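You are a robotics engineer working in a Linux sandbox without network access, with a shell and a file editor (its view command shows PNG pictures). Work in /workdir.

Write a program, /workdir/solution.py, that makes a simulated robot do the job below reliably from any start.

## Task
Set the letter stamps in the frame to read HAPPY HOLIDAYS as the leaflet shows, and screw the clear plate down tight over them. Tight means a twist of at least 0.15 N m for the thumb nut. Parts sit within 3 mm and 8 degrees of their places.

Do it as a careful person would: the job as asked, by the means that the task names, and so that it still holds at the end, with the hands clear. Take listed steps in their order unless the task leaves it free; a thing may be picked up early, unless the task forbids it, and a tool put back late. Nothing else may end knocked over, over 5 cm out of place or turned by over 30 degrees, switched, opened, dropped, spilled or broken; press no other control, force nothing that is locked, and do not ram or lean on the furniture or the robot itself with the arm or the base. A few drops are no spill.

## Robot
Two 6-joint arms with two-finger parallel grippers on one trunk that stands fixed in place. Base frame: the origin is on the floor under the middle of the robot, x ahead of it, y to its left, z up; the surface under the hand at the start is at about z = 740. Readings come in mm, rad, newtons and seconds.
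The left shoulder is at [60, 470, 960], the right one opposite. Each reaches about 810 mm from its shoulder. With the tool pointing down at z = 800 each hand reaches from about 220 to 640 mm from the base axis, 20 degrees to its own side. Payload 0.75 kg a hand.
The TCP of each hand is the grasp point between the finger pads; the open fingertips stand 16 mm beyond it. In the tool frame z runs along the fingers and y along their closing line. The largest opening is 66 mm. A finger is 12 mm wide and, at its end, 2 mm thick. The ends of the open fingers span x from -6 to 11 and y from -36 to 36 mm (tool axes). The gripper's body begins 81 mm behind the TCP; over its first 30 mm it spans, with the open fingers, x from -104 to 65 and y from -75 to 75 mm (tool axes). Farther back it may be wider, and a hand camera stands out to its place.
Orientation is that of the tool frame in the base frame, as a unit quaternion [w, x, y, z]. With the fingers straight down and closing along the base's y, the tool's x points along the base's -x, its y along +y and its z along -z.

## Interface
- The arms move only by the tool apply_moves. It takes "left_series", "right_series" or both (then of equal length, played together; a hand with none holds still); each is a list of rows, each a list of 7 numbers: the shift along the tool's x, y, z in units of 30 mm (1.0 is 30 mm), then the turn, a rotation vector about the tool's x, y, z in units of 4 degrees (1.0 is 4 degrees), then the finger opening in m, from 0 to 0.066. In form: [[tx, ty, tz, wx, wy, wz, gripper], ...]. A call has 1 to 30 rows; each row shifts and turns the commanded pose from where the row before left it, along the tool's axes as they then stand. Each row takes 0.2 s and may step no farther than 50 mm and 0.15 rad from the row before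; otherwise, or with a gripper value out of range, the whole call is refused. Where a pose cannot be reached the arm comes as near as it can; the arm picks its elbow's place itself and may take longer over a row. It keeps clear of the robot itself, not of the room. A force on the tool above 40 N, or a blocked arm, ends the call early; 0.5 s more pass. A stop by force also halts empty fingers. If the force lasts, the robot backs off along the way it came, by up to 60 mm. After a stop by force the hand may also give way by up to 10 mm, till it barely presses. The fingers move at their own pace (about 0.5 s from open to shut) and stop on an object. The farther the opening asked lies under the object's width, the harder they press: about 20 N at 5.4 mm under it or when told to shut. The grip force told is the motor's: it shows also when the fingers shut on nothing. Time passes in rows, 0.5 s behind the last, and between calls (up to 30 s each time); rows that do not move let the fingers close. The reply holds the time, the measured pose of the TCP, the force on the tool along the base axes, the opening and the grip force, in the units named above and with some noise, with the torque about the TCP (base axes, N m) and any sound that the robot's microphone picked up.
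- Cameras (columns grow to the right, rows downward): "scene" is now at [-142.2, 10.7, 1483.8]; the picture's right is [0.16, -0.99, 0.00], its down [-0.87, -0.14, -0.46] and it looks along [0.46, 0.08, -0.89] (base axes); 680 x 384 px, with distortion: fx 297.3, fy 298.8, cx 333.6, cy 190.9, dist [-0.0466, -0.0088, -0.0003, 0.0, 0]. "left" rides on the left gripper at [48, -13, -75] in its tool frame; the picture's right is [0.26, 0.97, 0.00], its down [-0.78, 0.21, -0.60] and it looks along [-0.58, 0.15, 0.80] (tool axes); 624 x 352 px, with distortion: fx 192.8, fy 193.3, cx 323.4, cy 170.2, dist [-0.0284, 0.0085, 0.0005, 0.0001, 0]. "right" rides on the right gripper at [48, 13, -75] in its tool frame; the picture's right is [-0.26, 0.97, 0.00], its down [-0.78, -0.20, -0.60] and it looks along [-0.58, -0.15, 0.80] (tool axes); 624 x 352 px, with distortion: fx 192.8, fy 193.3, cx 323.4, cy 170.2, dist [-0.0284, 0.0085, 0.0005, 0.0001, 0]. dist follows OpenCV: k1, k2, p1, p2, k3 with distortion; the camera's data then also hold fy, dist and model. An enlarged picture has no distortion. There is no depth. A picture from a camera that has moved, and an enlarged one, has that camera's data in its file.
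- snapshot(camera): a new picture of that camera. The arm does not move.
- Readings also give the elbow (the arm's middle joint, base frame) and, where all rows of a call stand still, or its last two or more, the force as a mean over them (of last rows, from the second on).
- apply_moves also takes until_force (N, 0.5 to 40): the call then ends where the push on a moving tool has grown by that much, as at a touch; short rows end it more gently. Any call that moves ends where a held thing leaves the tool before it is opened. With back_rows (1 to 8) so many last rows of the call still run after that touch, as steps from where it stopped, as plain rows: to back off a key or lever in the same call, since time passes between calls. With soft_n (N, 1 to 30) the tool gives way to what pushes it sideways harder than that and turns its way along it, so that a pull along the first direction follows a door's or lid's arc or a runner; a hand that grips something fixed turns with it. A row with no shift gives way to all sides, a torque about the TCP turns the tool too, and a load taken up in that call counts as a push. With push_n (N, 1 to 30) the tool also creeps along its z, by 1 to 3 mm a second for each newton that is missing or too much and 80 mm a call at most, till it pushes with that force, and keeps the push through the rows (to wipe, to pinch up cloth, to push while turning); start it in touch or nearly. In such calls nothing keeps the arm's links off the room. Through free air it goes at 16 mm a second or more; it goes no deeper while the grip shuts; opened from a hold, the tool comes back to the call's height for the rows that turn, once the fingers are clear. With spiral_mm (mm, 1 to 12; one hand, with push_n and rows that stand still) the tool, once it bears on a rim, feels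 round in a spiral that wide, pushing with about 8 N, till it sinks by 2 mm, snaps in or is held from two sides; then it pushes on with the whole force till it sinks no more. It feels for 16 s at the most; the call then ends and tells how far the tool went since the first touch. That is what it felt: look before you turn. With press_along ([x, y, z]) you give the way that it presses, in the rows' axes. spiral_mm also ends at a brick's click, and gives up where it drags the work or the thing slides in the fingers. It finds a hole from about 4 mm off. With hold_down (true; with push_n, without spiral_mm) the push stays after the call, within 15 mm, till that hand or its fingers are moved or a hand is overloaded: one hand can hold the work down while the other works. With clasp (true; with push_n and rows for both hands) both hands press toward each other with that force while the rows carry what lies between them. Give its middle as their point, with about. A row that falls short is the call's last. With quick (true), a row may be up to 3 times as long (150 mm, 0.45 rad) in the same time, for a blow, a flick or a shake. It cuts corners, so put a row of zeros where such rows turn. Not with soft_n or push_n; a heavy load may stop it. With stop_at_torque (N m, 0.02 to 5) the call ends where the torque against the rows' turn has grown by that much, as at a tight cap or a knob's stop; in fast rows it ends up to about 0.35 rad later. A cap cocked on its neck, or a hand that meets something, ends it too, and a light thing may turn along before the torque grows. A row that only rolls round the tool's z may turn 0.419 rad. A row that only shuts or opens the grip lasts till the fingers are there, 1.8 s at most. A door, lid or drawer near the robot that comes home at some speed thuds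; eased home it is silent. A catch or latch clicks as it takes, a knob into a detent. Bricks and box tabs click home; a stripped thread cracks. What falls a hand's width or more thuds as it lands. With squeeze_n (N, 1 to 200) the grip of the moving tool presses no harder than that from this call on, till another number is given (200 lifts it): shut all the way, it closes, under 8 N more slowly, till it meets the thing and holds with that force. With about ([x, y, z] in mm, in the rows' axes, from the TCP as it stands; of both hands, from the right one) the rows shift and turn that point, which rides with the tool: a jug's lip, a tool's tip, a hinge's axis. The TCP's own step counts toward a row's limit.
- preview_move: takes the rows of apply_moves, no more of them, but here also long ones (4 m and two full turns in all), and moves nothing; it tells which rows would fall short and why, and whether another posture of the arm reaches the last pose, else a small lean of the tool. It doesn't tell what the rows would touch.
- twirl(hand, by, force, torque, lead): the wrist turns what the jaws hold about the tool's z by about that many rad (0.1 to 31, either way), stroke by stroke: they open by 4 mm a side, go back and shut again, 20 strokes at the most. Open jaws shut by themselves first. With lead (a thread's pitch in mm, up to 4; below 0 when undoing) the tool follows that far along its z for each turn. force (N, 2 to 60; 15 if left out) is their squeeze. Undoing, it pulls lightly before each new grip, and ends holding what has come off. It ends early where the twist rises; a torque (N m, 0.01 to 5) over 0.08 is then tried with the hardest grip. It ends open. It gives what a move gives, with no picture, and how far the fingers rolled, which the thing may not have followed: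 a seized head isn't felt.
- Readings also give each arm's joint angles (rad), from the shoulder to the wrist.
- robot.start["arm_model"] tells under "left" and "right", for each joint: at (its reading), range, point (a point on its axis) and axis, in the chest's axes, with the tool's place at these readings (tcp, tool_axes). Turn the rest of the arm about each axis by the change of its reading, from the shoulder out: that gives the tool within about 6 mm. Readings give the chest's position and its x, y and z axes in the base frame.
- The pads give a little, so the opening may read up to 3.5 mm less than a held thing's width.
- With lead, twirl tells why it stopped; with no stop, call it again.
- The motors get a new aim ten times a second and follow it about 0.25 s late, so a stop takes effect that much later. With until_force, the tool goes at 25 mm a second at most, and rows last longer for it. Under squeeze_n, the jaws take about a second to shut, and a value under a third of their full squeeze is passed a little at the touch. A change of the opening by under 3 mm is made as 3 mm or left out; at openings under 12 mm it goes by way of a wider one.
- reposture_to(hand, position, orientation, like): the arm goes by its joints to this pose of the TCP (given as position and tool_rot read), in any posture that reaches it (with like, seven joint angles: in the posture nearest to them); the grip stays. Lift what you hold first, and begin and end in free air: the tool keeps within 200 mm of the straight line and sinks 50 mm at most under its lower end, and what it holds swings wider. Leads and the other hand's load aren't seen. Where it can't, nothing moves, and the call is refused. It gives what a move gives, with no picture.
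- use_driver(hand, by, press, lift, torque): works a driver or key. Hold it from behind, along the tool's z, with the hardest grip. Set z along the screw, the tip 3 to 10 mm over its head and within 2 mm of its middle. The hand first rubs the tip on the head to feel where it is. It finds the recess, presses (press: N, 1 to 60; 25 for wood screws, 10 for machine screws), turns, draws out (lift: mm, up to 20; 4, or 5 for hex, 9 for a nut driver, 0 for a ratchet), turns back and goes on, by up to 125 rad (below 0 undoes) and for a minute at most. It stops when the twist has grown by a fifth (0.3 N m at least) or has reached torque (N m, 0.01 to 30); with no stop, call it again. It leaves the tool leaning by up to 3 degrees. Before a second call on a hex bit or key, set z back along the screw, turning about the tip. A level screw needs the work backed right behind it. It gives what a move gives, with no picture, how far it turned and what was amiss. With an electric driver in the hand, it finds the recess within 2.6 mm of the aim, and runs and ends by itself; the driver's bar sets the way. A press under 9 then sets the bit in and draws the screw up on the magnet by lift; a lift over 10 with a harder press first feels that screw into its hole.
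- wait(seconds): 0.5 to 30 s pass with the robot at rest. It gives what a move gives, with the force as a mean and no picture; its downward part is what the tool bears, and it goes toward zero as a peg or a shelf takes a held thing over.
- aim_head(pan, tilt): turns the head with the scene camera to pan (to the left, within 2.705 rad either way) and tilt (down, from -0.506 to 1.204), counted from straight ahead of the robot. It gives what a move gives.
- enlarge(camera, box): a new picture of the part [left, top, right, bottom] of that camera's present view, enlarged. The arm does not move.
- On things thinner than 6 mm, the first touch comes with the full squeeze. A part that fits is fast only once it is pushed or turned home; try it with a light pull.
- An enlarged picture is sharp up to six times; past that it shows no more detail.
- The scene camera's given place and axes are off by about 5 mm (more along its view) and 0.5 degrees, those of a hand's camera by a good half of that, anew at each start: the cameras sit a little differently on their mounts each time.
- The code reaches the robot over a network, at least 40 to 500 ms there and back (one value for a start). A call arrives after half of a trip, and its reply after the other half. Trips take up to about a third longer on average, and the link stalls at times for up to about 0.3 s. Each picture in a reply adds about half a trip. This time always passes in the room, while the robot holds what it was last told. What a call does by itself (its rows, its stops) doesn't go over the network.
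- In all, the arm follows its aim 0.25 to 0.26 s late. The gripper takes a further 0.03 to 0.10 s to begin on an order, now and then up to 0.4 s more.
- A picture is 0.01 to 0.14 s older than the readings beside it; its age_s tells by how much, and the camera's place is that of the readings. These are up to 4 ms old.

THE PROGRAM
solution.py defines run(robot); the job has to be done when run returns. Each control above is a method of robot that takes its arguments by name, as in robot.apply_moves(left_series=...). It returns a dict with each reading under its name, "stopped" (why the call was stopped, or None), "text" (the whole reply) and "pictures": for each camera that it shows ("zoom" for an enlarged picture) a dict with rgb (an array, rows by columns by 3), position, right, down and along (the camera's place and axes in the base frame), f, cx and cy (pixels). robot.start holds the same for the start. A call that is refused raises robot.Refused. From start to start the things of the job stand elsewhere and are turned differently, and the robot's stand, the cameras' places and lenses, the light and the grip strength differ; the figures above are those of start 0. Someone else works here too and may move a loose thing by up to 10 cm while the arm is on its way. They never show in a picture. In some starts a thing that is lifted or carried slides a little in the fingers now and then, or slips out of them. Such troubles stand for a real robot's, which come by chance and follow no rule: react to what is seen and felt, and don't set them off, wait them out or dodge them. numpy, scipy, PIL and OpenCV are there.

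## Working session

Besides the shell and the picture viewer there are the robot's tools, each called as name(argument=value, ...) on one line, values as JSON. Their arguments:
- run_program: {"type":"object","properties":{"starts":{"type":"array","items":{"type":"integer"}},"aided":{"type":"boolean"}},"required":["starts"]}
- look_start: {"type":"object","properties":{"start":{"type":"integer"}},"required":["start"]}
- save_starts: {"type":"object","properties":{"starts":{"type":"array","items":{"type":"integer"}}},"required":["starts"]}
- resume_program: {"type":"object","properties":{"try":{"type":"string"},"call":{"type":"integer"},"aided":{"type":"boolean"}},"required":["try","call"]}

Start 0 reads:
time_s: 0.0
left_position: [366.3, 252.6, 1033.3]
left_tool_rot: [-0.005, 0.0, 1.0, 0.003]
left_wrist_force: [0.0, 0.2, -0.3]
left_wrist_torque: [0.0, -0.02, 0.0]
left_finger_gap: 65.9
left_gripper_force: 0.0
left_joint angles: [0.618, 0.065, 0.0, 1.581, 0.002, 1.506, 0.616]
left_elbow: [124.1, 424.0, 1255.0]
right_position: [346.1, -74.2, 1023.3]
right_tool_rot: [-0.004, -0.002, 1.0, -0.005]
right_wrist_force: [-0.4, 0.7, 0.3]
right_wrist_torque: [0.01, 0.0, -0.01]
right_finger_gap: 65.9
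right_gripper_force: 0.2
right_joint angles: [0.944, 0.483, 0.0, 1.004, 0.002, 1.669, 0.939]
right_elbow: [172.9, -314.0, 1197.9]
chest position: [0.2, 0.1, 959.9]
chest axes: [[1.0, 0.0004, 0.0], [-0.0004, 1.0, 0.0], [0.0, 0.0, 1.0]]
head pan, tilt: [0.164, 1.087]
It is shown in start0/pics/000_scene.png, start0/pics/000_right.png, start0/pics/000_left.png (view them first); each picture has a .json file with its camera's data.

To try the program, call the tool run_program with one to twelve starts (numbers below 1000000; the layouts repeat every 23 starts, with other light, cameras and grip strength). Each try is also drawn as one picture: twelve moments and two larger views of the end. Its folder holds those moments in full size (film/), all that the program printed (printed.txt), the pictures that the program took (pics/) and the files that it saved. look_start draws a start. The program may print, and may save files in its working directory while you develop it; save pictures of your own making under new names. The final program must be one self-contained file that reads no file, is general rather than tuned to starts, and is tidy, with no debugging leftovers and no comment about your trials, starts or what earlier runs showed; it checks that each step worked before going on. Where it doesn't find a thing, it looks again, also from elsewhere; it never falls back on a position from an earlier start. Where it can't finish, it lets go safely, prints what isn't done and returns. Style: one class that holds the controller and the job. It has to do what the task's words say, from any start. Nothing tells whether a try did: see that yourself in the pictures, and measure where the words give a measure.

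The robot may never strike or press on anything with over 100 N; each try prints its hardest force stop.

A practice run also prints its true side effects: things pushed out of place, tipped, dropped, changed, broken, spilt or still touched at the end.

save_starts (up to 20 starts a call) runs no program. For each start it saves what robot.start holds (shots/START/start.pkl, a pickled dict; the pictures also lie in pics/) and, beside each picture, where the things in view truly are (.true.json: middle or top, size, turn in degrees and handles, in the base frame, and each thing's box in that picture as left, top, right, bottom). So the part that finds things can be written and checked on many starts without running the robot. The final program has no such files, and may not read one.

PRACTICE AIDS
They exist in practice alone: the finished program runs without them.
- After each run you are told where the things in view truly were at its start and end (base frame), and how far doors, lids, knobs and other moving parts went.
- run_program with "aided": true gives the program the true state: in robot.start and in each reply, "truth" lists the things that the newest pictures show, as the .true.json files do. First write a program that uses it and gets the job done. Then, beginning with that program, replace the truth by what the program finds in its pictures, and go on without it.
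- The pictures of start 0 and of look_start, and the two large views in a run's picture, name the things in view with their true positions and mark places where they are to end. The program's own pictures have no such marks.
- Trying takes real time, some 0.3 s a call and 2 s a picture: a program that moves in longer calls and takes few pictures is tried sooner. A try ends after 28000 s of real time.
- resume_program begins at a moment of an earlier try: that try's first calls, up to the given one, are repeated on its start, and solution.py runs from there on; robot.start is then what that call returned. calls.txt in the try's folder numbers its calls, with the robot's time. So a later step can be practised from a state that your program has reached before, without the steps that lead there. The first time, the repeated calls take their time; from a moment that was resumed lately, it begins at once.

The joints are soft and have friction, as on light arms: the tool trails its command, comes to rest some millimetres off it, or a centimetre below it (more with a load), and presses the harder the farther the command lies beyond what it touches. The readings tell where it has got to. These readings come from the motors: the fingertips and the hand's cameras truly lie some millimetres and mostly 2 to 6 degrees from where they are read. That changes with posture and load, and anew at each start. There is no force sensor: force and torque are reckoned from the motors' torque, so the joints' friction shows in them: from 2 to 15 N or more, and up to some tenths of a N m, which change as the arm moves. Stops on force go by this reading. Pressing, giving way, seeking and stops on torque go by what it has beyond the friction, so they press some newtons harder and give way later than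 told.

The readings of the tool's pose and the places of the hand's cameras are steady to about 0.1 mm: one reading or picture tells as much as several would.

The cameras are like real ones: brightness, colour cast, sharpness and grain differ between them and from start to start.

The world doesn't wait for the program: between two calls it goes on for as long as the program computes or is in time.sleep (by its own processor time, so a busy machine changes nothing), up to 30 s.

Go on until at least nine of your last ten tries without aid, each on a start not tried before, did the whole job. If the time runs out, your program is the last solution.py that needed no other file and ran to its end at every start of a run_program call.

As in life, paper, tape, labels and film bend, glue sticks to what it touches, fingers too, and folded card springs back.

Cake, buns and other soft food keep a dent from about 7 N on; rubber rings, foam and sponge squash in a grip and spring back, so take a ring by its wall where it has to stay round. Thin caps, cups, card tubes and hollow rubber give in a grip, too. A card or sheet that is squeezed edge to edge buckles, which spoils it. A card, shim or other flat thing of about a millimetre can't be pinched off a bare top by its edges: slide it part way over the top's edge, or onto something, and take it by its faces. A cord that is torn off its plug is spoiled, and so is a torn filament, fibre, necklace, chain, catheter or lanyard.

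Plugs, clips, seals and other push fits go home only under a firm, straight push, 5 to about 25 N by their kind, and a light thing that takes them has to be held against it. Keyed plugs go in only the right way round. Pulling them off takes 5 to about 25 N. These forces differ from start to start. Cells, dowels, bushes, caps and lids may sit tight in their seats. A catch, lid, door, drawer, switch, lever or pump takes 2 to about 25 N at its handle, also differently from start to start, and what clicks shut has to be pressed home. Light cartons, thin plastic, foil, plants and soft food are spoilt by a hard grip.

```bash
cd /workdir; ls -laR . | head -50; cat start0/pics/*.json; nproc; free -g; python3 -c "import cv2, scipy, numpy; print(cv2.__version__, scipy.__version__, numpy.__version__)"; pip list 2>/dev/null
```

```text
.:
total 16
drwxr-xr-x  4 agent agent 4096 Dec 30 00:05 .
drwxr-xr-x 22 root  root  4096 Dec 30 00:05 ..
drwxr-xr-x  2 agent agent 4096 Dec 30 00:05 pics
drwxr-xr-x  3 agent agent 4096 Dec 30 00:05 start0

./pics:
total 8
drwxr-xr-x 2 agent agent 4096 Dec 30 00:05 .
drwxr-xr-x 4 agent agent 4096 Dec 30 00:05 ..

./start0:
total 12
drwxr-xr-x 3 agent agent 4096 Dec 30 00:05 .
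drwxr-xr-x 4 agent agent 4096 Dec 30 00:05 ..
drwxr-xr-x 2 agent agent 4096 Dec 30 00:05 pics

./start0/pics:
total 1048
drwxr-xr-x 2 agent agent   4096 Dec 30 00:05 .
drwxr-xr-x 3 agent agent   4096 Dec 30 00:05 ..
-rw-r--r-- 1 agent agent    272 Jan  1  1970 000_left.json
-rw-r--r-- 1 agent agent 345536 Jan  1  1970 000_left.png
-rw-r--r-- 1 agent agent    276 Jan  1  1970 000_right.json
-rw-r--r-- 1 agent agent 282195 Jan  1  1970 000_right.png
-rw-r--r-- 1 agent agent    272 Jan  1  1970 000_scene.json
-rw-r--r-- 1 agent agent 418695 Jan  1  1970 000_scene.png
{"position": [319.1, 239.2, 1108.3], "right": [-0.2554, 0.9667, 0.0077], "down": [0.781, 0.2017, 0.5912], "along": [0.5699, 0.157, -0.8066], "f": 192.8, "cx": 323.4, "cy": 170.2, "fy": 193.3, "dist": [-0.0284, 0.0085, 0.0005, 0.0001, 0], "model": "radial", "age_s": 0.112}{"position": [298.3, -60.5, 1098.2], "right": [0.2521, 0.9677, -0.0119], "down": [0.7815, -0.1964, 0.5922], "along": [0.5707, -0.1587, -0.8057], "f": 192.8, "cx": 323.4, "cy": 170.2, "fy": 193.3, "dist": [-0.0284, 0.0085, 0.0005, 0.0001, 0], "model": "radial", "age_s": 0.122}{"position": [-142.2, 10.7, 1483.8], "right": [0.1637, -0.9865, 0.0], "down": [-0.8736, -0.1449, -0.4646], "along": [0.4583, 0.076, -0.8855], "f": 297.3, "cx": 333.6, "cy": 190.9, "fy": 298.8, "dist": [-0.0466, -0.0088, -0.0003, 0.0, 0], "model": "radial", "age_s": 0.127}2
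               total        used        free      shared  buff/cache   available
Mem:               3           0           3           0           0           3
Swap:              0           0           0
4.12.0 1.16.1 2.3.5
```

View /workdir/start0/pics/000_scene.png

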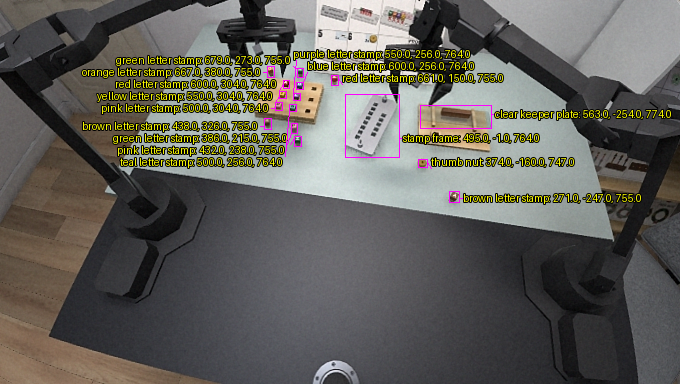

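View /workdir/start0/pics/000_right.png

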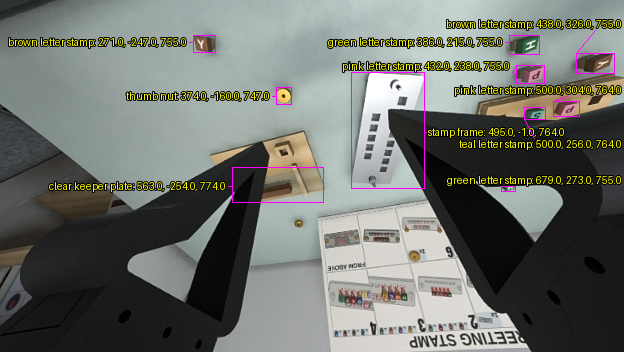

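View /workdir/start0/pics/000_left.png

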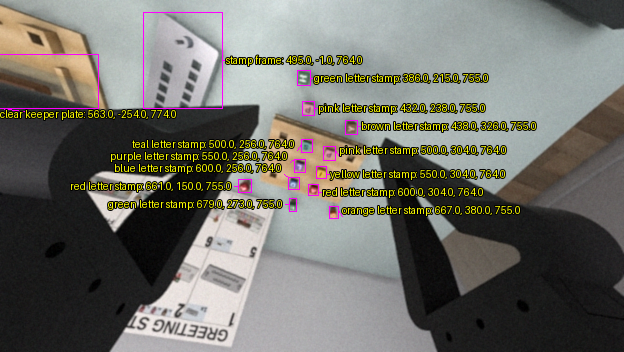

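save_starts(starts=[0,1,2,3,4,5,6,7,8,9,10,11])

```text
shots/0: start.pkl, pics/000_scene.true.json, pics/000_right.true.json, pics/000_left.true.json
shots/1: start.pkl, pics/000_scene.true.json, pics/000_right.true.json, pics/000_left.true.json
shots/2: start.pkl, pics/000_scene.true.json, pics/000_right.true.json, pics/000_left.true.json
shots/3: start.pkl, pics/000_scene.true.json, pics/000_right.true.json, pics/000_left.true.json
shots/4: start.pkl, pics/000_scene.true.json, pics/000_right.true.json, pics/000_left.true.json
shots/5: start.pkl, pics/000_scene.true.json, pics/000_right.true.json, pics/000_left.true.json
shots/6: start.pkl, pics/000_scene.true.json, pics/000_right.true.json, pics/000_left.true.json
shots/7: start.pkl, pics/000_scene.true.json, pics/000_right.true.json, pics/000_left.true.json
shots/8: start.pkl, pics/000_scene.true.json, pics/000_right.true.json, pics/000_left.true.json
shots/9: start.pkl, pics/000_scene.true.json, pics/000_right.true.json, pics/000_left.true.json
shots/10: start.pkl, pics/000_scene.true.json, pics/000_right.true.json, pics/000_left.true.json
shots/11: start.pkl, pics/000_scene.true.json, pics/000_right.true.json, pics/000_left.true.json
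```

look_start(start=1)

```text
time_s: 0.0
left_position: [423.3, 415.7, 1007.0]
left_tool_rot: [-0.004, 0.0, 1.0, 0.001]
left_wrist_force: [0.9, -0.1, 0.6]
left_wrist_torque: [0.01, 0.02, -0.01]
left_finger_gap: 66.0
left_gripper_force: 0.1
left_joint angles: [0.148, 0.047, 0.0, 1.693, 0.0, 1.412, 0.147]
left_elbow: [133.0, 458.9, 1257.0]
right_position: [346.7, -71.5, 981.3]
right_tool_rot: [-0.003, -0.001, 1.0, -0.004]
right_wrist_force: [-0.3, -0.1, 0.3]
right_wrist_torque: [-0.01, -0.02, -0.02]
right_finger_gap: 66.0
right_gripper_force: 0.0
right_joint angles: [0.948, 0.489, 0.0, 1.134, 0.0, 1.531, 0.944]
right_elbow: [173.1, -313.1, 1197.0]
chest position: [0.1, 0.1, 960.1]
chest axes: [[1.0, 0.0, 0.0], [0.0, 1.0, 0.0], [0.0, 0.0, 1.0]]
head pan, tilt: [0.105, 0.888]
pictures: runs/002_start1/pics/000_scene.png, runs/002_start1/pics/000_right.png, runs/002_start1/pics/000_left.png
```

```bash
cd /workdir; ls -R shots/0 runs; cat shots/0/pics/000_scene.true.json; echo; cat shots/0/pics/000_right.true.json; python3 -c "
import pickle
d=pickle.load(open('shots/0/start.pkl','rb'))
for k,v in d.items():
    if k=='pictures':
        for c,p in v.items(): print(c,{a:(b if a!='rgb' else b.shape) for a,b in p.items()})
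    else: print(k,':',v)
"
```

```text
runs:
002_start1

runs/002_start1:
pics

runs/002_start1/pics:
000_left.json
000_left.png
000_right.json
000_right.png
000_scene.json
000_scene.png

shots/0:
pics
start.pkl

shots/0/pics:
000_left.json
000_left.png
000_left.true.json
000_right.json
000_right.png
000_right.true.json
000_scene.json
000_scene.png
000_scene.true.json
{"time_s": 0.0, "things": [{"name": "stamp frame", "centre": [495.0, -1.0, 764.0], "size": [230.0, 90.0, 48.0], "yaw": 164.0, "tilt": 0, "foot_top_z": [740.0, 787.0], "box": [345, 94, 399, 157]}, {"name": "red letter stamp", "centre": [661.0, 150.0, 755.0], "size": [18.0, 18.0, 30.0], "yaw": 31.0, "tilt": 0, "foot_top_z": [740.0, 770.0], "box": [331, 75, 338, 85]}, {"name": "red letter stamp", "centre": [600.0, 304.0, 764.0], "size": [18.0, 18.0, 30.0], "yaw": -90.0, "tilt": 0, "foot_top_z": [749.0, 779.0], "box": [283, 80, 289, 88]}, {"name": "blue letter stamp", "centre": [600.0, 256.0, 764.0], "size": [18.0, 18.0, 30.0], "yaw": -90.0, "tilt": 0, "foot_top_z": [749.0, 779.0], "box": [296, 82, 303, 89]}, {"name": "green letter stamp", "centre": [386.0, 215.0, 755.0], "size": [18.0, 18.0, 30.0], "yaw": -171.0, "tilt": 0, "foot_top_z": [740.0, 770.0], "box": [294, 136, 301, 146]}, {"name": "green letter stamp", "centre": [679.0, 273.0, 755.0], "size": [18.0, 18.0, 30.0], "yaw": 100.0, "tilt": 0, "foot_top_z": [740.0, 770.0], "box": [297, 68, 303, 77]}, {"name": "yellow letter stamp", "centre": [550.0, 304.0, 764.0], "size": [18.0, 18.0, 30.0], "yaw": -90.0, "tilt": 0, "foot_top_z": [749.0, 779.0], "box": [279, 91, 286, 98]}, {"name": "purple letter stamp", "centre": [550.0, 256.0, 764.0], "size": [18.0, 18.0, 30.0], "yaw": -90.0, "tilt": 0, "foot_top_z": [749.0, 779.0], "box": [293, 93, 300, 100]}, {"name":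 "orange letter stamp", "centre": [667.0, 380.0, 755.0], "size": [18.0, 18.0, 30.0], "yaw": -149.0, "tilt": 0, "foot_top_z": [740.0, 770.0], "box": [267, 66, 274, 77]}, {"name": "pink letter stamp", "centre": [432.0, 238.0, 755.0], "size": [18.0, 18.0, 30.0], "yaw": -82.0, "tilt": 0, "foot_top_z": [740.0, 770.0], "box": [291, 123, 297, 133]}, {"name": "pink letter stamp", "centre": [500.0, 304.0, 764.0], "size": [18.0, 18.0, 30.0], "yaw": -90.0, "tilt": 0, "foot_top_z": [749.0, 779.0], "box": [275, 102, 282, 110]}, {"name": "teal letter stamp", "centre": [500.0, 256.0, 764.0], "size": [18.0, 18.0, 30.0], "yaw": -90.0, "tilt": 0, "foot_top_z": [749.0, 779.0], "box": [289, 104, 296, 111]}, {"name": "brown letter stamp", "centre": [438.0, 326.0, 755.0], "size": [18.0, 18.0, 30.0], "yaw": -163.0, "tilt": 0, "foot_top_z": [740.0, 770.0], "box": [264, 118, 271, 129]}, {"name": "brown letter stamp", "centre": [271.0, -247.0, 755.0], "size": [18.0, 18.0, 30.0], "yaw": 67.0, "tilt": 0, "foot_top_z": [740.0, 770.0], "box": [449, 191, 459, 202]}, {"name": "clear keeper plate", "centre": [563.0, -254.0, 774.0], "size": [226.0, 66.0, 27.0], "yaw": -89.0, "tilt": 0, "foot_top_z": [760.0, 787.0], "box": [420, 105, 491, 128]}, {"name": "thumb nut", "centre": [374.0, -160.0, 747.0], "size": [26.0, 26.0, 14.0], "yaw": 15.0, "tilt": 0, "foot_top_z": [740.0, 754.0], "box": [418, 159, 427, 167]}]}
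{"time_s": 0.0, "things": [{"name": "stamp frame", "centre": [495.0, -1.0, 764.0], "size": [230.0, 90.0, 48.0], "yaw": 164.0, "tilt": 0, "foot_top_z": [740.0, 787.0], "box": [351, 72, 424, 188]}, {"name": "red letter stamp", "centre": [661.0, 150.0, 755.0], "size": [18.0, 18.0, 30.0], "yaw": 31.0, "tilt": 0, "foot_top_z": [740.0, 770.0]}, {"name": "red letter stamp", "centre": [600.0, 304.0, 764.0], "size": [18.0, 18.0, 30.0], "yaw": -90.0, "tilt": 0, "foot_top_z": [749.0, 779.0]}, {"name": "blue letter stamp", "centre": [600.0, 256.0, 764.0], "size": [18.0, 18.0, 30.0], "yaw": -90.0, "tilt": 0, "foot_top_z": [749.0, 779.0]}, {"name": "green letter stamp", "centre": [386.0, 215.0, 755.0], "size": [18.0, 18.0, 30.0], "yaw": -171.0, "tilt": 0, "foot_top_z": [740.0, 770.0], "box": [509, 35, 539, 54]}, {"name": "green letter stamp", "centre": [679.0, 273.0, 755.0], "size": [18.0, 18.0, 30.0], "yaw": 100.0, "tilt": 0, "foot_top_z": [740.0, 770.0], "box": [501, 186, 515, 191]}, {"name": "yellow letter stamp", "centre": [550.0, 304.0, 764.0], "size": [18.0, 18.0, 30.0], "yaw": -90.0, "tilt": 0, "foot_top_z": [749.0, 779.0]}, {"name": "purple letter stamp", "centre": [550.0, 256.0, 764.0], "size": [18.0, 18.0, 30.0], "yaw": -90.0, "tilt": 0, "foot_top_z": [749.0, 779.0]}, {"name": "orange letter stamp", "centre": [667.0, 380.0, 755.0], "size": [18.0, 18.0, 30.0], "yaw": -149.0, "tilt": 0, "foot_top_z": [740.0, 770.0]}, {"name": "pink letter stamp", "centre": [432.0, 238.0, 755.0], "size": [18.0, 18.0, 30.0], "yaw": -82.0, "tilt": 0, "foot_top_z": [740.0, 770.0], "box": [516, 65, 544, 83]}, {"name": "pink letter stamp", "centre": [500.0, 304.0, 764.0], "size": [18.0, 18.0, 30.0], "yaw": -90.0, "tilt": 0, "foot_top_z": [749.0, 779.0], "box": [553, 101, 579, 116]}, {"name": "teal letter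 stamp", "centre": [500.0, 256.0, 764.0], "size": [18.0, 18.0, 30.0], "yaw": -90.0, "tilt": 0, "foot_top_z": [749.0, 779.0], "box": [524, 107, 545, 119]}, {"name": "brown letter stamp", "centre": [438.0, 326.0, 755.0], "size": [18.0, 18.0, 30.0], "yaw": -163.0, "tilt": 0, "foot_top_z": [740.0, 770.0], "box": [576, 53, 614, 73]}, {"name": "brown letter stamp", "centre": [271.0, -247.0, 755.0], "size": [18.0, 18.0, 30.0], "yaw": 67.0, "tilt": 0, "foot_top_z": [740.0, 770.0], "box": [193, 35, 215, 52]}, {"name": "clear keeper plate", "centre": [563.0, -254.0, 774.0], "size": [226.0, 66.0, 27.0], "yaw": -89.0, "tilt": 0, "foot_top_z": [760.0, 787.0], "box": [232, 167, 323, 202]}, {"name": "thumb nut", "centre": [374.0, -160.0, 747.0], "size": [26.0, 26.0, 14.0], "yaw": 15.0, "tilt": 0, "foot_top_z": [740.0, 754.0], "box": [276, 87, 291, 104]}]}stopped : None
text : time_s: 0.0
left_position: [366.3, 252.6, 1033.3]
left_tool_rot: [-0.005, 0.0, 1.0, 0.003]
left_wrist_force: [0.0, 0.2, -0.3]
left_wrist_torque: [0.0, -0.02, 0.0]
left_finger_gap: 65.9
left_gripper_force: 0.0
left_joint angles: [0.618, 0.065, 0.0, 1.581, 0.002, 1.506, 0.616]
left_elbow: [124.1, 424.0, 1255.0]
right_position: [346.1, -74.2, 1023.3]
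right_tool_rot: [-0.004, -0.002, 1.0, -0.005]
right_wrist_force: [-0.4, 0.7, 0.3]
right_wrist_torque: [0.01, 0.0, -0.01]
right_finger_gap: 65.9
right_gripper_force: 0.2
right_joint angles: [0.944, 0.483, 0.0, 1.004, 0.002, 1.669, 0.939]
right_elbow: [172.9, -314.0, 1197.9]
chest position: [0.2, 0.1, 959.9]
chest axes: [[1.0, 0.0004, 0.0], [-0.0004, 1.0, 0.0], [0.0, 0.0, 1.0]]
head pan, tilt: [0.164, 1.087]
time_s : 0.0
left_position : [366.3, 252.6, 1033.3]
left_tool_rot : [-0.005, 0.0, 1.0, 0.003]
left_wrist_force : [0.0, 0.2, -0.3]
left_wrist_torque : [0.0, -0.02, 0.0]
left_finger_gap : 65.9
left_gripper_force : 0.0
left_joint angles : [0.618, 0.065, 0.0, 1.581, 0.002, 1.506, 0.616]
left_elbow : [124.1, 424.0, 1255.0]
right_position : [346.1, -74.2, 1023.3]
right_tool_rot : [-0.004, -0.002, 1.0, -0.005]
right_wrist_force : [-0.4, 0.7, 0.3]
right_wrist_torque : [0.01, 0.0, -0.01]
right_finger_gap : 65.9
right_gripper_force : 0.2
right_joint angles : [0.944, 0.483, 0.0, 1.004, 0.002, 1.669, 0.939]
right_elbow : [172.9, -314.0, 1197.9]
chest position : [0.2, 0.1, 959.9]
chest axes : [[1.0, 0.0004, 0.0], [-0.0004, 1.0, 0.0], [0.0, 0.0, 1.0]]
head pan, tilt : [0.164, 1.087]
scene {'position': array([-142.2,   10.7, 1483.8]), 'right': array([ 0.1637, -0.9865,  0.    ]), 'down': array([-0.8736, -0.1449, -0.4646]), 'along': array([ 0.4583,  0.076 , -0.8855]), 'f': 297.3, 'cx': 333.6, 'cy': 190.9, 'fy': 298.8, 'dist': array([-0.0466, -0.0088, -0.0003,  0.    ,  0.    ]), 'model': 'radial', 'age_s': 0.127, 'rgb': (384, 680, 3)}
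right {'position': array([ 298.3,  -60.5, 1098.2]), 'right': array([ 0.2521,  0.9677, -0.0119]), 'down': array([ 0.7815, -0.1964,  0.5922]), 'along': array([ 0.5707, -0.1587, -0.8057]), 'f': 192.8, 'cx': 323.4, 'cy': 170.2, 'fy': 193.3, 'dist': array([-0.0284,  0.0085,  0.0005,  0.0001,  0.    ]), 'model': 'radial', 'age_s': 0.122, 'rgb': (352, 624, 3)}
left {'position': array([ 319.1,  239.2, 1108.3]), 'right': array([-0.2554,  0.9667,  0.0077]), 'down': array([0.781 , 0.2017, 0.5912]), 'along': array([ 0.5699,  0.157 , -0.8066]), 'f': 192.8, 'cx': 323.4, 'cy': 170.2, 'fy': 193.3, 'dist': array([-0.0284,  0.0085,  0.0005,  0.0001,  0.    ]), 'model': 'radial', 'age_s': 0.112, 'rgb': (352, 624, 3)}
arm_model : {'left': {'at': [0.61732, 0.06528, 0.0, 1.58109, 0.00175, 1.50674, 0.61558], 'range': [[-3.05433, 3.05433], [-1.81514, 1.22173], [0.0, 0.0], [0.03491, 3.10669], [-3.05433, 3.05433], [-1.8326, 2.19911], [-3.05433, 3.05433]], 'point': [[60.0, 470.0, -48.0], [60.0, 470.0, 0.0], [60.0, 470.0, 0.0], [124.4, 424.3, 295.5], [287.0, 308.8, 280.4], [368.4, 251.1, 272.8], [367.3, 251.7, 168.1]], 'axis': [[0.0, 0.0, -1.0], [0.5788, 0.8154, 0.0], [0.0, 0.0, 0.0], [0.5788, 0.8154, 0.0], [-0.8131, 0.5772, 0.0755], [0.5787, 0.8155, -0.0018], [0.0104, -0.0052, 0.9999]], 'slides': [False, False, False, False, False, False, False], 'tcp': [366.4, 252.2, 73.1], 'tool_axes': [[-1.0, 0.0007, 0.0096], [0.0007, 1.0, 0.0052], [-0.0096, 0.0052, -0.9999]]}, 'right': {'at': [0.94422, 0.48293, 0.0, 1.00444, 0.00157, 1.66888, 0.93986], 'range': [[-3.05433, 3.05433], [-1.81514, 1.22173], [0.0, 0.0], [0.03491, 3.10669], [-3.05433, 3.05433], [-1.8326, 2.19911], [-3.05433, 3.05433]], 'point': [[60.0, -470.0, -48.1], [60.0, -470.0, 0.0], [60.0, -470.0, 0.0], [172.6, -314.4, 238.0], [289.5, -153.0,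 254.7], [347.9, -72.2, 263.0], [346.9, -73.4, 158.3]], 'axis': [[0.0, 0.0, 1.0], [-0.8101, 0.5864, 0.0], [0.0, 0.0, 0.0], [-0.8101, 0.5864, 0.0], [0.5843, 0.8072, 0.0833], [-0.8101, 0.5863, 0.0015], [-0.0098, -0.011, -0.9999]], 'slides': [False, False, False, False, False, False, False], 'tcp': [346.0, -74.4, 63.3], 'tool_axes': [[-1.0, -0.0037, 0.009], [-0.0038, 0.9999, -0.0109], [-0.009, -0.0109, -0.9999]]}}
```

View /workdir/runs/002_start1/pics/000_scene.png

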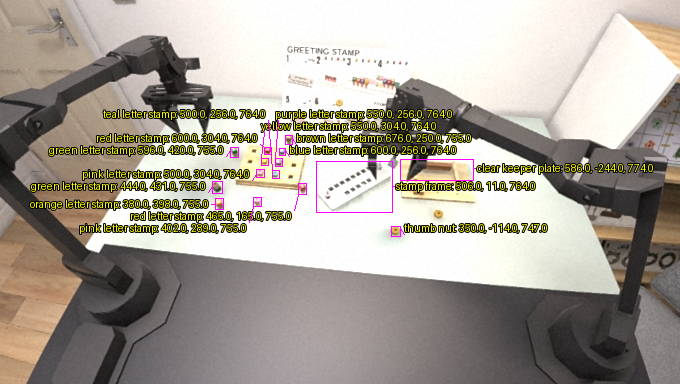

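```bash
cd /workdir; cat > solution.py <<'EOF'
import numpy as np
from scipy.spatial.transform import Rotation as R
def run(robot):
    s=robot.start
    print(s['truth'] if 'truth' in s else None)
    r=robot.aim_head(pan=0.0,tilt=0.8)
    print(r['text'], r['pictures'].keys())
    r=robot.snapshot(camera='scene')
    print(r['text'])
    for box in ([270,100,400,200],[280,110,340,170],[330,110,400,170],[200,170,313,260],[300,170,413,260],[390,170,503,260]):
        r=robot.enlarge(camera='scene',box=box)
        print(r['text'], {k:(v if k!='rgb' else v.shape) for k,v in r['pictures']['zoom'].items()})
    for box in ([310,200,624,352],[310,200,470,290],[340,60,444,200],[200,110,340,210],[490,20,624,130]):
        r=robot.enlarge(camera='right',box=box)
        print(r['text'], {k:(v if k!='rgb' else v.shape) for k,v in r['pictures']['zoom'].items()})
EOF
python3 - <<'EOF'
import json,glob
for s in range(12):
    seen={}
    for c in ['scene','left','right']:
        for t in json.load(open(f'/workdir/shots/{s}/pics/000_{c}.true.json'))['things']:
            seen[(t['name'],tuple(t['centre']))]=t
    print('---',s)
    for k,t in seen.items(): print('  ',t['name'],t['centre'],t['yaw'],t['tilt'], t['size'] if 'letter' not in t['name'] else '')
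EOF
```

```text
--- 0
   stamp frame [495.0, -1.0, 764.0] 164.0 0 [230.0, 90.0, 48.0]
   red letter stamp [661.0, 150.0, 755.0] 31.0 0 
   red letter stamp [600.0, 304.0, 764.0] -90.0 0 
   blue letter stamp [600.0, 256.0, 764.0] -90.0 0 
   green letter stamp [386.0, 215.0, 755.0] -171.0 0 
   green letter stamp [679.0, 273.0, 755.0] 100.0 0 
   yellow letter stamp [550.0, 304.0, 764.0] -90.0 0 
   purple letter stamp [550.0, 256.0, 764.0] -90.0 0 
   orange letter stamp [667.0, 380.0, 755.0] -149.0 0 
   pink letter stamp [432.0, 238.0, 755.0] -82.0 0 
   pink letter stamp [500.0, 304.0, 764.0] -90.0 0 
   teal letter stamp [500.0, 256.0, 764.0] -90.0 0 
   brown letter stamp [438.0, 326.0, 755.0] -163.0 0 
   brown letter stamp [271.0, -247.0, 755.0] 67.0 0 
   clear keeper plate [563.0, -254.0, 774.0] -89.0 0 [226.0, 66.0, 27.0]
   thumb nut [374.0, -160.0, 747.0] 15.0 0 [26.0, 26.0, 14.0]
--- 1
   stamp frame [506.0, 11.0, 764.0] 132.0 0 [230.0, 90.0, 48.0]
   red letter stamp [465.0, 165.0, 755.0] 127.0 0 
   red letter stamp [600.0, 304.0, 764.0] -90.0 0 
   blue letter stamp [600.0, 256.0, 764.0] -90.0 0 
   green letter stamp [444.0, 431.0, 755.0] 150.0 180 
   green letter stamp [596.0, 420.0, 755.0] 40.0 0 
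   yellow letter stamp [550.0, 304.0, 764.0] -90.0 0 
   purple letter stamp [550.0, 256.0, 764.0] -90.0 0 
   orange letter stamp [380.0, 398.0, 755.0] 115.0 0 
   pink letter stamp [402.0, 289.0, 755.0] -180.0 0 
   pink letter stamp [500.0, 304.0, 764.0] -90.0 0 
   teal letter stamp [500.0, 256.0, 764.0] -90.0 0 
   brown letter stamp [676.0, 250.0, 755.0] -1.0 0 
   brown letter stamp [723.0, -216.0, 755.0] -98.0 0 
   clear keeper plate [586.0, -244.0, 774.0] -89.0 0 [226.0, 66.0, 27.0]
   thumb nut [350.0, -114.0, 747.0] -137.0 0 [26.0, 26.0, 14.0]
--- 2
   stamp frame [511.0, 9.0, 764.0] -135.0 0 [230.0, 90.0, 48.0]
   red letter stamp [527.0, 151.0, 755.0] 10.0 0 
   red letter stamp [600.0, 304.0, 764.0] -90.0 0 
   blue letter stamp [600.0, 256.0, 764.0] -90.0 0 
   green letter stamp [676.0, 232.0, 755.0] -46.0 0 
   green letter stamp [391.0, 246.0, 755.0] -71.0 0 
   yellow letter stamp [550.0, 304.0, 764.0] -90.0 0 
   purple letter stamp [550.0, 256.0, 764.0] -90.0 0 
   orange letter stamp [658.0, 108.0, 755.0] -20.0 0 
   pink letter stamp [611.0, 150.0, 755.0] -73.0 0 
   pink letter stamp [500.0, 304.0, 764.0] -90.0 0 
   teal letter stamp [500.0, 256.0, 764.0] -90.0 0 
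   brown letter stamp [462.0, 437.0, 755.0] -149.0 0 
   brown letter stamp [686.0, -255.0, 755.0] -153.0 0 
   clear keeper plate [580.0, -240.0, 774.0] -90.0 0 [226.0, 66.0, 27.0]
   thumb nut [424.0, -336.0, 747.0] 172.0 0 [26.0, 26.0, 14.0]
--- 3
   stamp frame [494.0, 45.0, 764.0] 6.0 0 [230.0, 90.0, 48.0]
   red letter stamp [449.0, 237.0, 755.0] 7.0 0 
   red letter stamp [600.0, 304.0, 764.0] -90.0 0 
   blue letter stamp [600.0, 256.0, 764.0] -90.0 0 
   green letter stamp [474.0, 131.0, 755.0] 47.0 0 
   green letter stamp [439.0, 303.0, 755.0] 57.0 0 
   yellow letter stamp [550.0, 304.0, 764.0] -90.0 0 
   purple letter stamp [550.0, 256.0, 764.0] -90.0 0 
   orange letter stamp [559.0, -45.0, 755.0] -104.0 0 
   pink letter stamp [344.0, 216.0, 755.0] -111.0 0 
   pink letter stamp [500.0, 304.0, 764.0] -90.0 0 
   teal letter stamp [500.0, 256.0, 764.0] -90.0 0 
   brown letter stamp [330.0, 129.0, 755.0] -99.0 0 
   brown letter stamp [681.0, -301.0, 755.0] -10.0 0 
   clear keeper plate [580.0, -240.0, 774.0] -90.0 0 [226.0, 66.0, 27.0]
   thumb nut [427.0, -310.0, 747.0] -12.0 0 [26.0, 26.0, 14.0]
--- 4
   stamp frame [537.0, 25.0, 764.0] -86.0 0 [230.0, 90.0, 48.0]
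   red letter stamp [380.0, 118.0, 755.0] -76.0 0 
   red letter stamp [600.0, 304.0, 764.0] -90.0 0 
   blue letter stamp [600.0, 256.0, 764.0] -90.0 0 
   green letter stamp [554.0, 423.0, 755.0] -62.0 0 
   green letter stamp [642.0, 430.0, 755.0] -7.0 0 
   yellow letter stamp [550.0, 304.0, 764.0] -90.0 0 
   purple letter stamp [550.0, 256.0, 764.0] -90.0 0 
   orange letter stamp [430.0, 79.0, 755.0] 99.0 0 
   pink letter stamp [350.0, 209.0, 755.0] 157.0 0 
   pink letter stamp [500.0, 304.0, 764.0] -90.0 0 
   teal letter stamp [500.0, 256.0, 764.0] -90.0 0 
   brown letter stamp [616.0, -71.0, 755.0] 86.0 0 
   brown letter stamp [453.0, 10.0, 755.0] 108.0 0 
   clear keeper plate [580.0, -240.0, 774.0] -90.0 0 [226.0, 66.0, 27.0]
   thumb nut [400.0, -351.0, 747.0] 77.0 0 [26.0, 26.0, 14.0]
--- 5
   stamp frame [492.0, 59.0, 764.0] 80.0 0 [230.0, 90.0, 48.0]
   red letter stamp [613.0, 489.0, 755.0] 105.0 0 
   red letter stamp [600.0, 354.0, 764.0] -90.0 0 
   blue letter stamp [600.0, 306.0, 764.0] -90.0 0 
   green letter stamp [322.0, 211.0, 755.0] 18.0 0 
   green letter stamp [662.0, 211.0, 755.0] 161.0 0 
   yellow letter stamp [550.0, 354.0, 764.0] -90.0 0 
   purple letter stamp [550.0, 306.0, 764.0] -90.0 0 
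   orange letter stamp [621.0, 111.0, 755.0] 36.0 0 
   pink letter stamp [345.0, 286.0, 755.0] 15.0 0 
   pink letter stamp [500.0, 354.0, 764.0] -90.0 0 
   teal letter stamp [500.0, 306.0, 764.0] -90.0 0 
   brown letter stamp [395.0, 178.0, 755.0] -153.0 0 
   brown letter stamp [543.0, -109.0, 763.0] -44.0 0 
   clear keeper plate [603.0, -218.0, 774.0] -96.0 0 [226.0, 66.0, 27.0]
   thumb nut [307.0, -34.0, 747.0] 122.0 0 [26.0, 26.0, 14.0]
--- 6
   stamp frame [498.0, 35.0, 764.0] 170.0 0 [230.0, 90.0, 48.0]
   red letter stamp [594.0, 450.0, 755.0] 32.0 0 
   red letter stamp [600.0, 304.0, 764.0] -90.0 0 
   blue letter stamp [600.0, 256.0, 764.0] -90.0 0 
   green letter stamp [417.0, 322.0, 755.0] 75.0 0 
   green letter stamp [394.0, 152.0, 755.0] 56.0 0 
   yellow letter stamp [550.0, 304.0, 764.0] -90.0 0 
   purple letter stamp [550.0, 256.0, 764.0] -90.0 0 
   orange letter stamp [540.0, 432.0, 755.0] 66.0 0 
   pink letter stamp [733.0, 333.0, 755.0] 120.0 0 
   pink letter stamp [500.0, 304.0, 764.0] -90.0 0 
   teal letter stamp [500.0, 256.0, 764.0] -90.0 0 
   brown letter stamp [767.0, 406.0, 755.0] 51.0 0 
   brown letter stamp [493.0, -57.0, 755.0] 156.0 0 
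   clear keeper plate [607.0, -233.0, 774.0] -97.0 0 [226.0, 66.0, 27.0]
   thumb nut [387.0, -319.0, 747.0] -100.0 0 [26.0, 26.0, 14.0]
--- 7
   stamp frame [539.0, 75.0, 764.0] -90.0 0 [230.0, 90.0, 48.0]
   red letter stamp [423.0, 269.0, 755.0] -24.0 0 
   red letter stamp [600.0, 354.0, 764.0] -90.0 0 
   blue letter stamp [600.0, 306.0, 764.0] -90.0 0 
   green letter stamp [409.0, 510.0, 755.0] 21.0 0 
   green letter stamp [388.0, 369.0, 755.0] -39.0 0 
   yellow letter stamp [550.0, 354.0, 764.0] -90.0 0 
   purple letter stamp [550.0, 306.0, 764.0] -90.0 0 
   orange letter stamp [412.0, -29.0, 755.0] -47.0 0 
   pink letter stamp [617.0, 73.0, 755.0] -135.0 0 
   pink letter stamp [500.0, 354.0, 764.0] -90.0 0 
   teal letter stamp [500.0, 306.0, 764.0] -90.0 0 
   brown letter stamp [497.0, 468.0, 755.0] -93.0 0 
   brown letter stamp [382.0, -297.0, 755.0] -104.0 0 
   clear keeper plate [563.0, -192.0, 774.0] -98.0 0 [226.0, 66.0, 27.0]
   thumb nut [391.0, -178.0, 747.0] -162.0 0 [26.0, 26.0, 14.0]
--- 8
   stamp frame [545.0, 15.0, 764.0] -1.0 0 [230.0, 90.0, 48.0]
   red letter stamp [412.0, 94.0, 755.0] 165.0 0 
   red letter stamp [600.0, 304.0, 764.0] -90.0 0 
   blue letter stamp [600.0, 256.0, 764.0] -90.0 0 
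   green letter stamp [313.0, 215.0, 755.0] -94.0 0 
   green letter stamp [392.0, 416.0, 755.0] -171.0 0 
   yellow letter stamp [550.0, 304.0, 764.0] -90.0 0 
   purple letter stamp [550.0, 256.0, 764.0] -90.0 0 
   orange letter stamp [518.0, 131.0, 755.0] 144.0 0 
   pink letter stamp [640.0, 314.0, 755.0] 119.0 0 
   pink letter stamp [500.0, 304.0, 764.0] -90.0 0 
   teal letter stamp [500.0, 256.0, 764.0] -90.0 0 
   brown letter stamp [662.0, 150.0, 755.0] 139.0 0 
   brown letter stamp [423.0, -277.0, 755.0] 25.0 0 
   clear keeper plate [591.0, -263.0, 774.0] -94.0 0 [226.0, 66.0, 27.0]
   thumb nut [394.0, -164.0, 747.0] 100.0 0 [26.0, 26.0, 14.0]
--- 9
   stamp frame [494.0, 119.0, 764.0] -109.0 0 [230.0, 90.0, 48.0]
   red letter stamp [460.0, 565.0, 755.0] -85.0 0 
   red letter stamp [600.0, 404.0, 764.0] -90.0 0 
   blue letter stamp [600.0, 356.0, 764.0] -90.0 0 
   green letter stamp [617.0, 127.0, 755.0] -71.0 0 
   green letter stamp [358.0, 519.0, 755.0] 20.0 0 
   yellow letter stamp [550.0, 404.0, 764.0] -90.0 0 
   purple letter stamp [550.0, 356.0, 764.0] -90.0 0 
   orange letter stamp [685.0, 390.0, 755.0] -12.0 0 
   pink letter stamp [382.0, 367.0, 755.0] -173.0 0 
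   pink letter stamp [500.0, 404.0, 764.0] -90.0 0 
   teal letter stamp [500.0, 356.0, 764.0] -90.0 0 
   brown letter stamp [606.0, 230.0, 755.0] 24.0 0 
   brown letter stamp [583.0, -321.0, 755.0] 64.0 0 
   clear keeper plate [576.0, -137.0, 774.0] -88.0 0 [226.0, 66.0, 27.0]
   thumb nut [670.0, -157.0, 747.0] -163.0 0 [26.0, 26.0, 14.0]
--- 10
   stamp frame [520.0, 23.0, 764.0] -93.0 0 [230.0, 90.0, 48.0]
   red letter stamp [359.0, 164.0, 755.0] -128.0 0 
   red letter stamp [600.0, 304.0, 764.0] -90.0 0 
   blue letter stamp [600.0, 256.0, 764.0] -90.0 0 
   green letter stamp [623.0, 114.0, 755.0] -3.0 0 
   green letter stamp [504.0, 426.0, 755.0] 126.0 0 
   yellow letter stamp [550.0, 304.0, 764.0] -90.0 0 
   purple letter stamp [550.0, 256.0, 764.0] -90.0 0 
   orange letter stamp [664.0, 180.0, 755.0] -15.0 0 
   pink letter stamp [684.0, 345.0, 755.0] -104.0 0 
   pink letter stamp [500.0, 304.0, 764.0] -90.0 0 
   teal letter stamp [500.0, 256.0, 764.0] -90.0 0 
   brown letter stamp [401.0, 314.0, 755.0] -4.0 0 
   brown letter stamp [431.0, 111.0, 755.0] -5.0 0 
   clear keeper plate [593.0, -253.0, 774.0] -92.0 0 [226.0, 66.0, 27.0]
   thumb nut [422.0, -215.0, 747.0] 153.0 0 [26.0, 26.0, 14.0]
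--- 11
   stamp frame [523.0, -2.0, 764.0] -34.0 0 [230.0, 90.0, 48.0]
   red letter stamp [540.0, 438.0, 755.0] 83.0 0 
   red letter stamp [600.0, 304.0, 764.0] -90.0 0 
   blue letter stamp [600.0, 256.0, 764.0] -90.0 0 
   green letter stamp [390.0, 355.0, 755.0] -144.0 0 
   green letter stamp [425.0, 432.0, 755.0] 20.0 0 
   yellow letter stamp [550.0, 304.0, 764.0] -90.0 0 
   purple letter stamp [550.0, 256.0, 764.0] -90.0 0 
   orange letter stamp [486.0, 145.0, 755.0] -176.0 0 
   pink letter stamp [612.0, 141.0, 755.0] 102.0 0 
   pink letter stamp [500.0, 304.0, 764.0] -90.0 0 
   teal letter stamp [500.0, 256.0, 764.0] -90.0 0 
   brown letter stamp [408.0, 196.0, 755.0] 29.0 0 
   brown letter stamp [521.0, -139.0, 763.0] 79.0 0 
   clear keeper plate [563.0, -246.0, 774.0] -99.0 0 [226.0, 66.0, 27.0]
   thumb nut [618.0, -286.0, 749.0] 88.0 14 [26.0, 26.0, 14.0]
```

run_program(starts=[0], aided=true)

```text
start 0: the program ran to its end; ended at 6 s after 13 calls; force stops 0; side effects: none; picture: runs/003_start0/film.png
truly, at the start (base frame, mm): stamp frame middle [495.0, -1.0, 764.0], turned 164.0 degrees; red letter stamp middle [661.0, 150.0, 755.0], turned 31.0 degrees; red letter stamp middle [600.0, 304.0, 764.0], turned -90.0 degrees; blue letter stamp middle [600.0, 256.0, 764.0], turned -90.0 degrees; green letter stamp middle [386.0, 215.0, 755.0], turned -171.0 degrees; green letter stamp middle [679.0, 273.0, 755.0], turned 100.0 degrees; yellow letter stamp middle [550.0, 304.0, 764.0], turned -90.0 degrees; purple letter stamp middle [550.0, 256.0, 764.0], turned -90.0 degrees; orange letter stamp middle [667.0, 380.0, 755.0], turned -149.0 degrees; pink letter stamp middle [432.0, 238.0, 755.0], turned -82.0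 degrees; pink letter stamp middle [500.0, 304.0, 764.0], turned -90.0 degrees; teal letter stamp middle [500.0, 256.0, 764.0], turned -90.0 degrees; brown letter stamp middle [438.0, 326.0, 755.0], turned -163.0 degrees; brown letter stamp middle [271.0, -247.0, 755.0], turned 67.0 degrees; clear keeper plate middle [563.0, -254.0, 774.0], turned -89.0 degrees; thumb nut middle [374.0, -160.0, 747.0], turned 15.0 degrees
truly, at the end (base frame, mm): stamp frame middle [495.0, -1.0, 764.0], turned 164.0 degrees; red letter stamp middle [661.0, 150.0, 755.0], turned 31.0 degrees; red letter stamp middle [600.0, 304.0, 764.0], turned -90.0 degrees; blue letter stamp middle [600.0, 256.0, 764.0], turned -90.0 degrees; green letter stamp middle [386.0, 215.0, 755.0], turned -171.0 degrees; green letter stamp middle [679.0, 273.0, 755.0], turned 100.0 degrees; yellow letter stamp middle [550.0, 304.0, 764.0], turned -90.0 degrees; purple letter stamp middle [550.0, 256.0, 764.0], turned -90.0 degrees; orange letter stamp middle [667.0, 380.0, 755.0], turned -149.0 degrees; pink letter stamp middle [432.0, 238.0, 755.0], turned -82.0 degrees; pink letter stamp middle [500.0, 304.0, 764.0], turned -90.0 degrees; teal letter stamp middle [500.0, 256.0, 764.0], turned -90.0 degrees; brown letter stamp middle [438.0, 326.0, 755.0], turned -163.0 degrees; brown letter stamp middle [271.0, -247.0, 755.0], turned 67.0 degrees; clear keeper plate middle [563.0, -254.0, 774.0], turned -89.0 degrees; thumb nut middle [374.0, -160.0, 747.0], turned 15.0 degrees
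}
4.24 times; it has an f, cx and cy of its own {'position': array([-1.2390e+02,  1.0000e-01,  1.5052e+03]), 'right': array([ 3.e-04, -1.e+00,  0.e+00]), 'down': array([-7.18e-01, -2.00e-04, -6.96e-01]), 'along': array([ 6.96e-01,  2.00e-04, -7.18e-01]), 'f': 1262.0, 'cx': 670.9, 'cy': 89.1, 'age_s': 0.109, 'rgb': (385, 680, 3)}
4.27 times; it has an f, cx and cy of its own {'position': array([-1.2390e+02,  1.0000e-01,  1.5052e+03]), 'right': array([ 3.e-04, -1.e+00,  0.e+00]), 'down': array([-7.18e-01, -2.00e-04, -6.96e-01]), 'along': array([ 6.96e-01,  2.00e-04, -7.18e-01]), 'f': 1270.6, 'cx': 241.3, 'cy': 89.2, 'age_s': 0.123, 'rgb': (385, 680, 3)}
4.22 times; it has an f, cx and cy of its own {'position': array([-1.2390e+02,  1.0000e-01,  1.5052e+03]), 'right': array([ 3.e-04, -1.e+00,  0.e+00]), 'down': array([-7.18e-01, -2.00e-04, -6.96e-01]), 'along': array([ 6.96e-01,  2.00e-04, -7.18e-01]), 'f': 1253.6, 'cx': -143.7, 'cy': 88.9, 'age_s': 0.103, 'rgb': (385, 680, 3)}
1.95 times; it has an f, cx and cy of its own {'position': array([ 298.2,  -60.6, 1098.3]), 'right': array([ 0.2524,  0.9676, -0.0118]), 'down': array([ 0.7814, -0.1967,  0.5923]), 'along': array([ 0.5708, -0.1588, -0.8057]), 'f': 376.6, 'cx': 26.6, 'cy': -13.5, 'age_s': 0.121, 'rgb': (350, 624, 3)}
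3.81 times; it has an f, cx and cy of its own {'position': array([ 298.2,  -60.6, 1098.3]), 'right': array([ 0.2524,  0.9676, -0.0118]), 'down': array([ 0.7814, -0.1967,  0.5923]), 'along': array([ 0.5708, -0.1588, -0.8057]), 'f': 734.3, 'cx': 53.2, 'cy': -113.5, 'age_s': 0.102, 'rgb': (350, 624, 3)}
2.47 times; it has an f, cx and cy of its own {'position': array([ 298.2,  -60.6, 1098.3]), 'right': array([ 0.2524,  0.9676, -0.0118]), 'down': array([ 0.7814, -0.1967,  0.5923]), 'along': array([ 0.5708, -0.1588, -0.8057]), 'f': 476.2, 'cx': 139.9, 'cy': 276.2, 'age_s': 0.105, 'rgb': (350, 624, 3)}
3.47 times; it has an f, cx and cy of its own {'position': array([ 298.2,  -60.6, 1098.3]), 'right': array([ 0.2524,  0.9676, -0.0117]), 'down': array([ 0.7814, -0.1967,  0.5923]), 'along': array([ 0.5708, -0.1587, -0.8057]), 'f': 668.5, 'cx': 499.7, 'cy': 211.1, 'age_s': 0.106, 'rgb': (350, 624, 3)}
3.11 times; it has an f, cx and cy of its own {'position': array([ 298.2,  -60.6, 1098.3]), 'right': array([ 0.2524,  0.9676, -0.0117]), 'down': array([ 0.7814, -0.1966,  0.5923]), 'along': array([ 0.5708, -0.1587, -0.8057]), 'f': 598.8, 'cx': -405.9, 'cy': 477.0, 'age_s': 0.103, 'rgb': (350, 624, 3)}
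```

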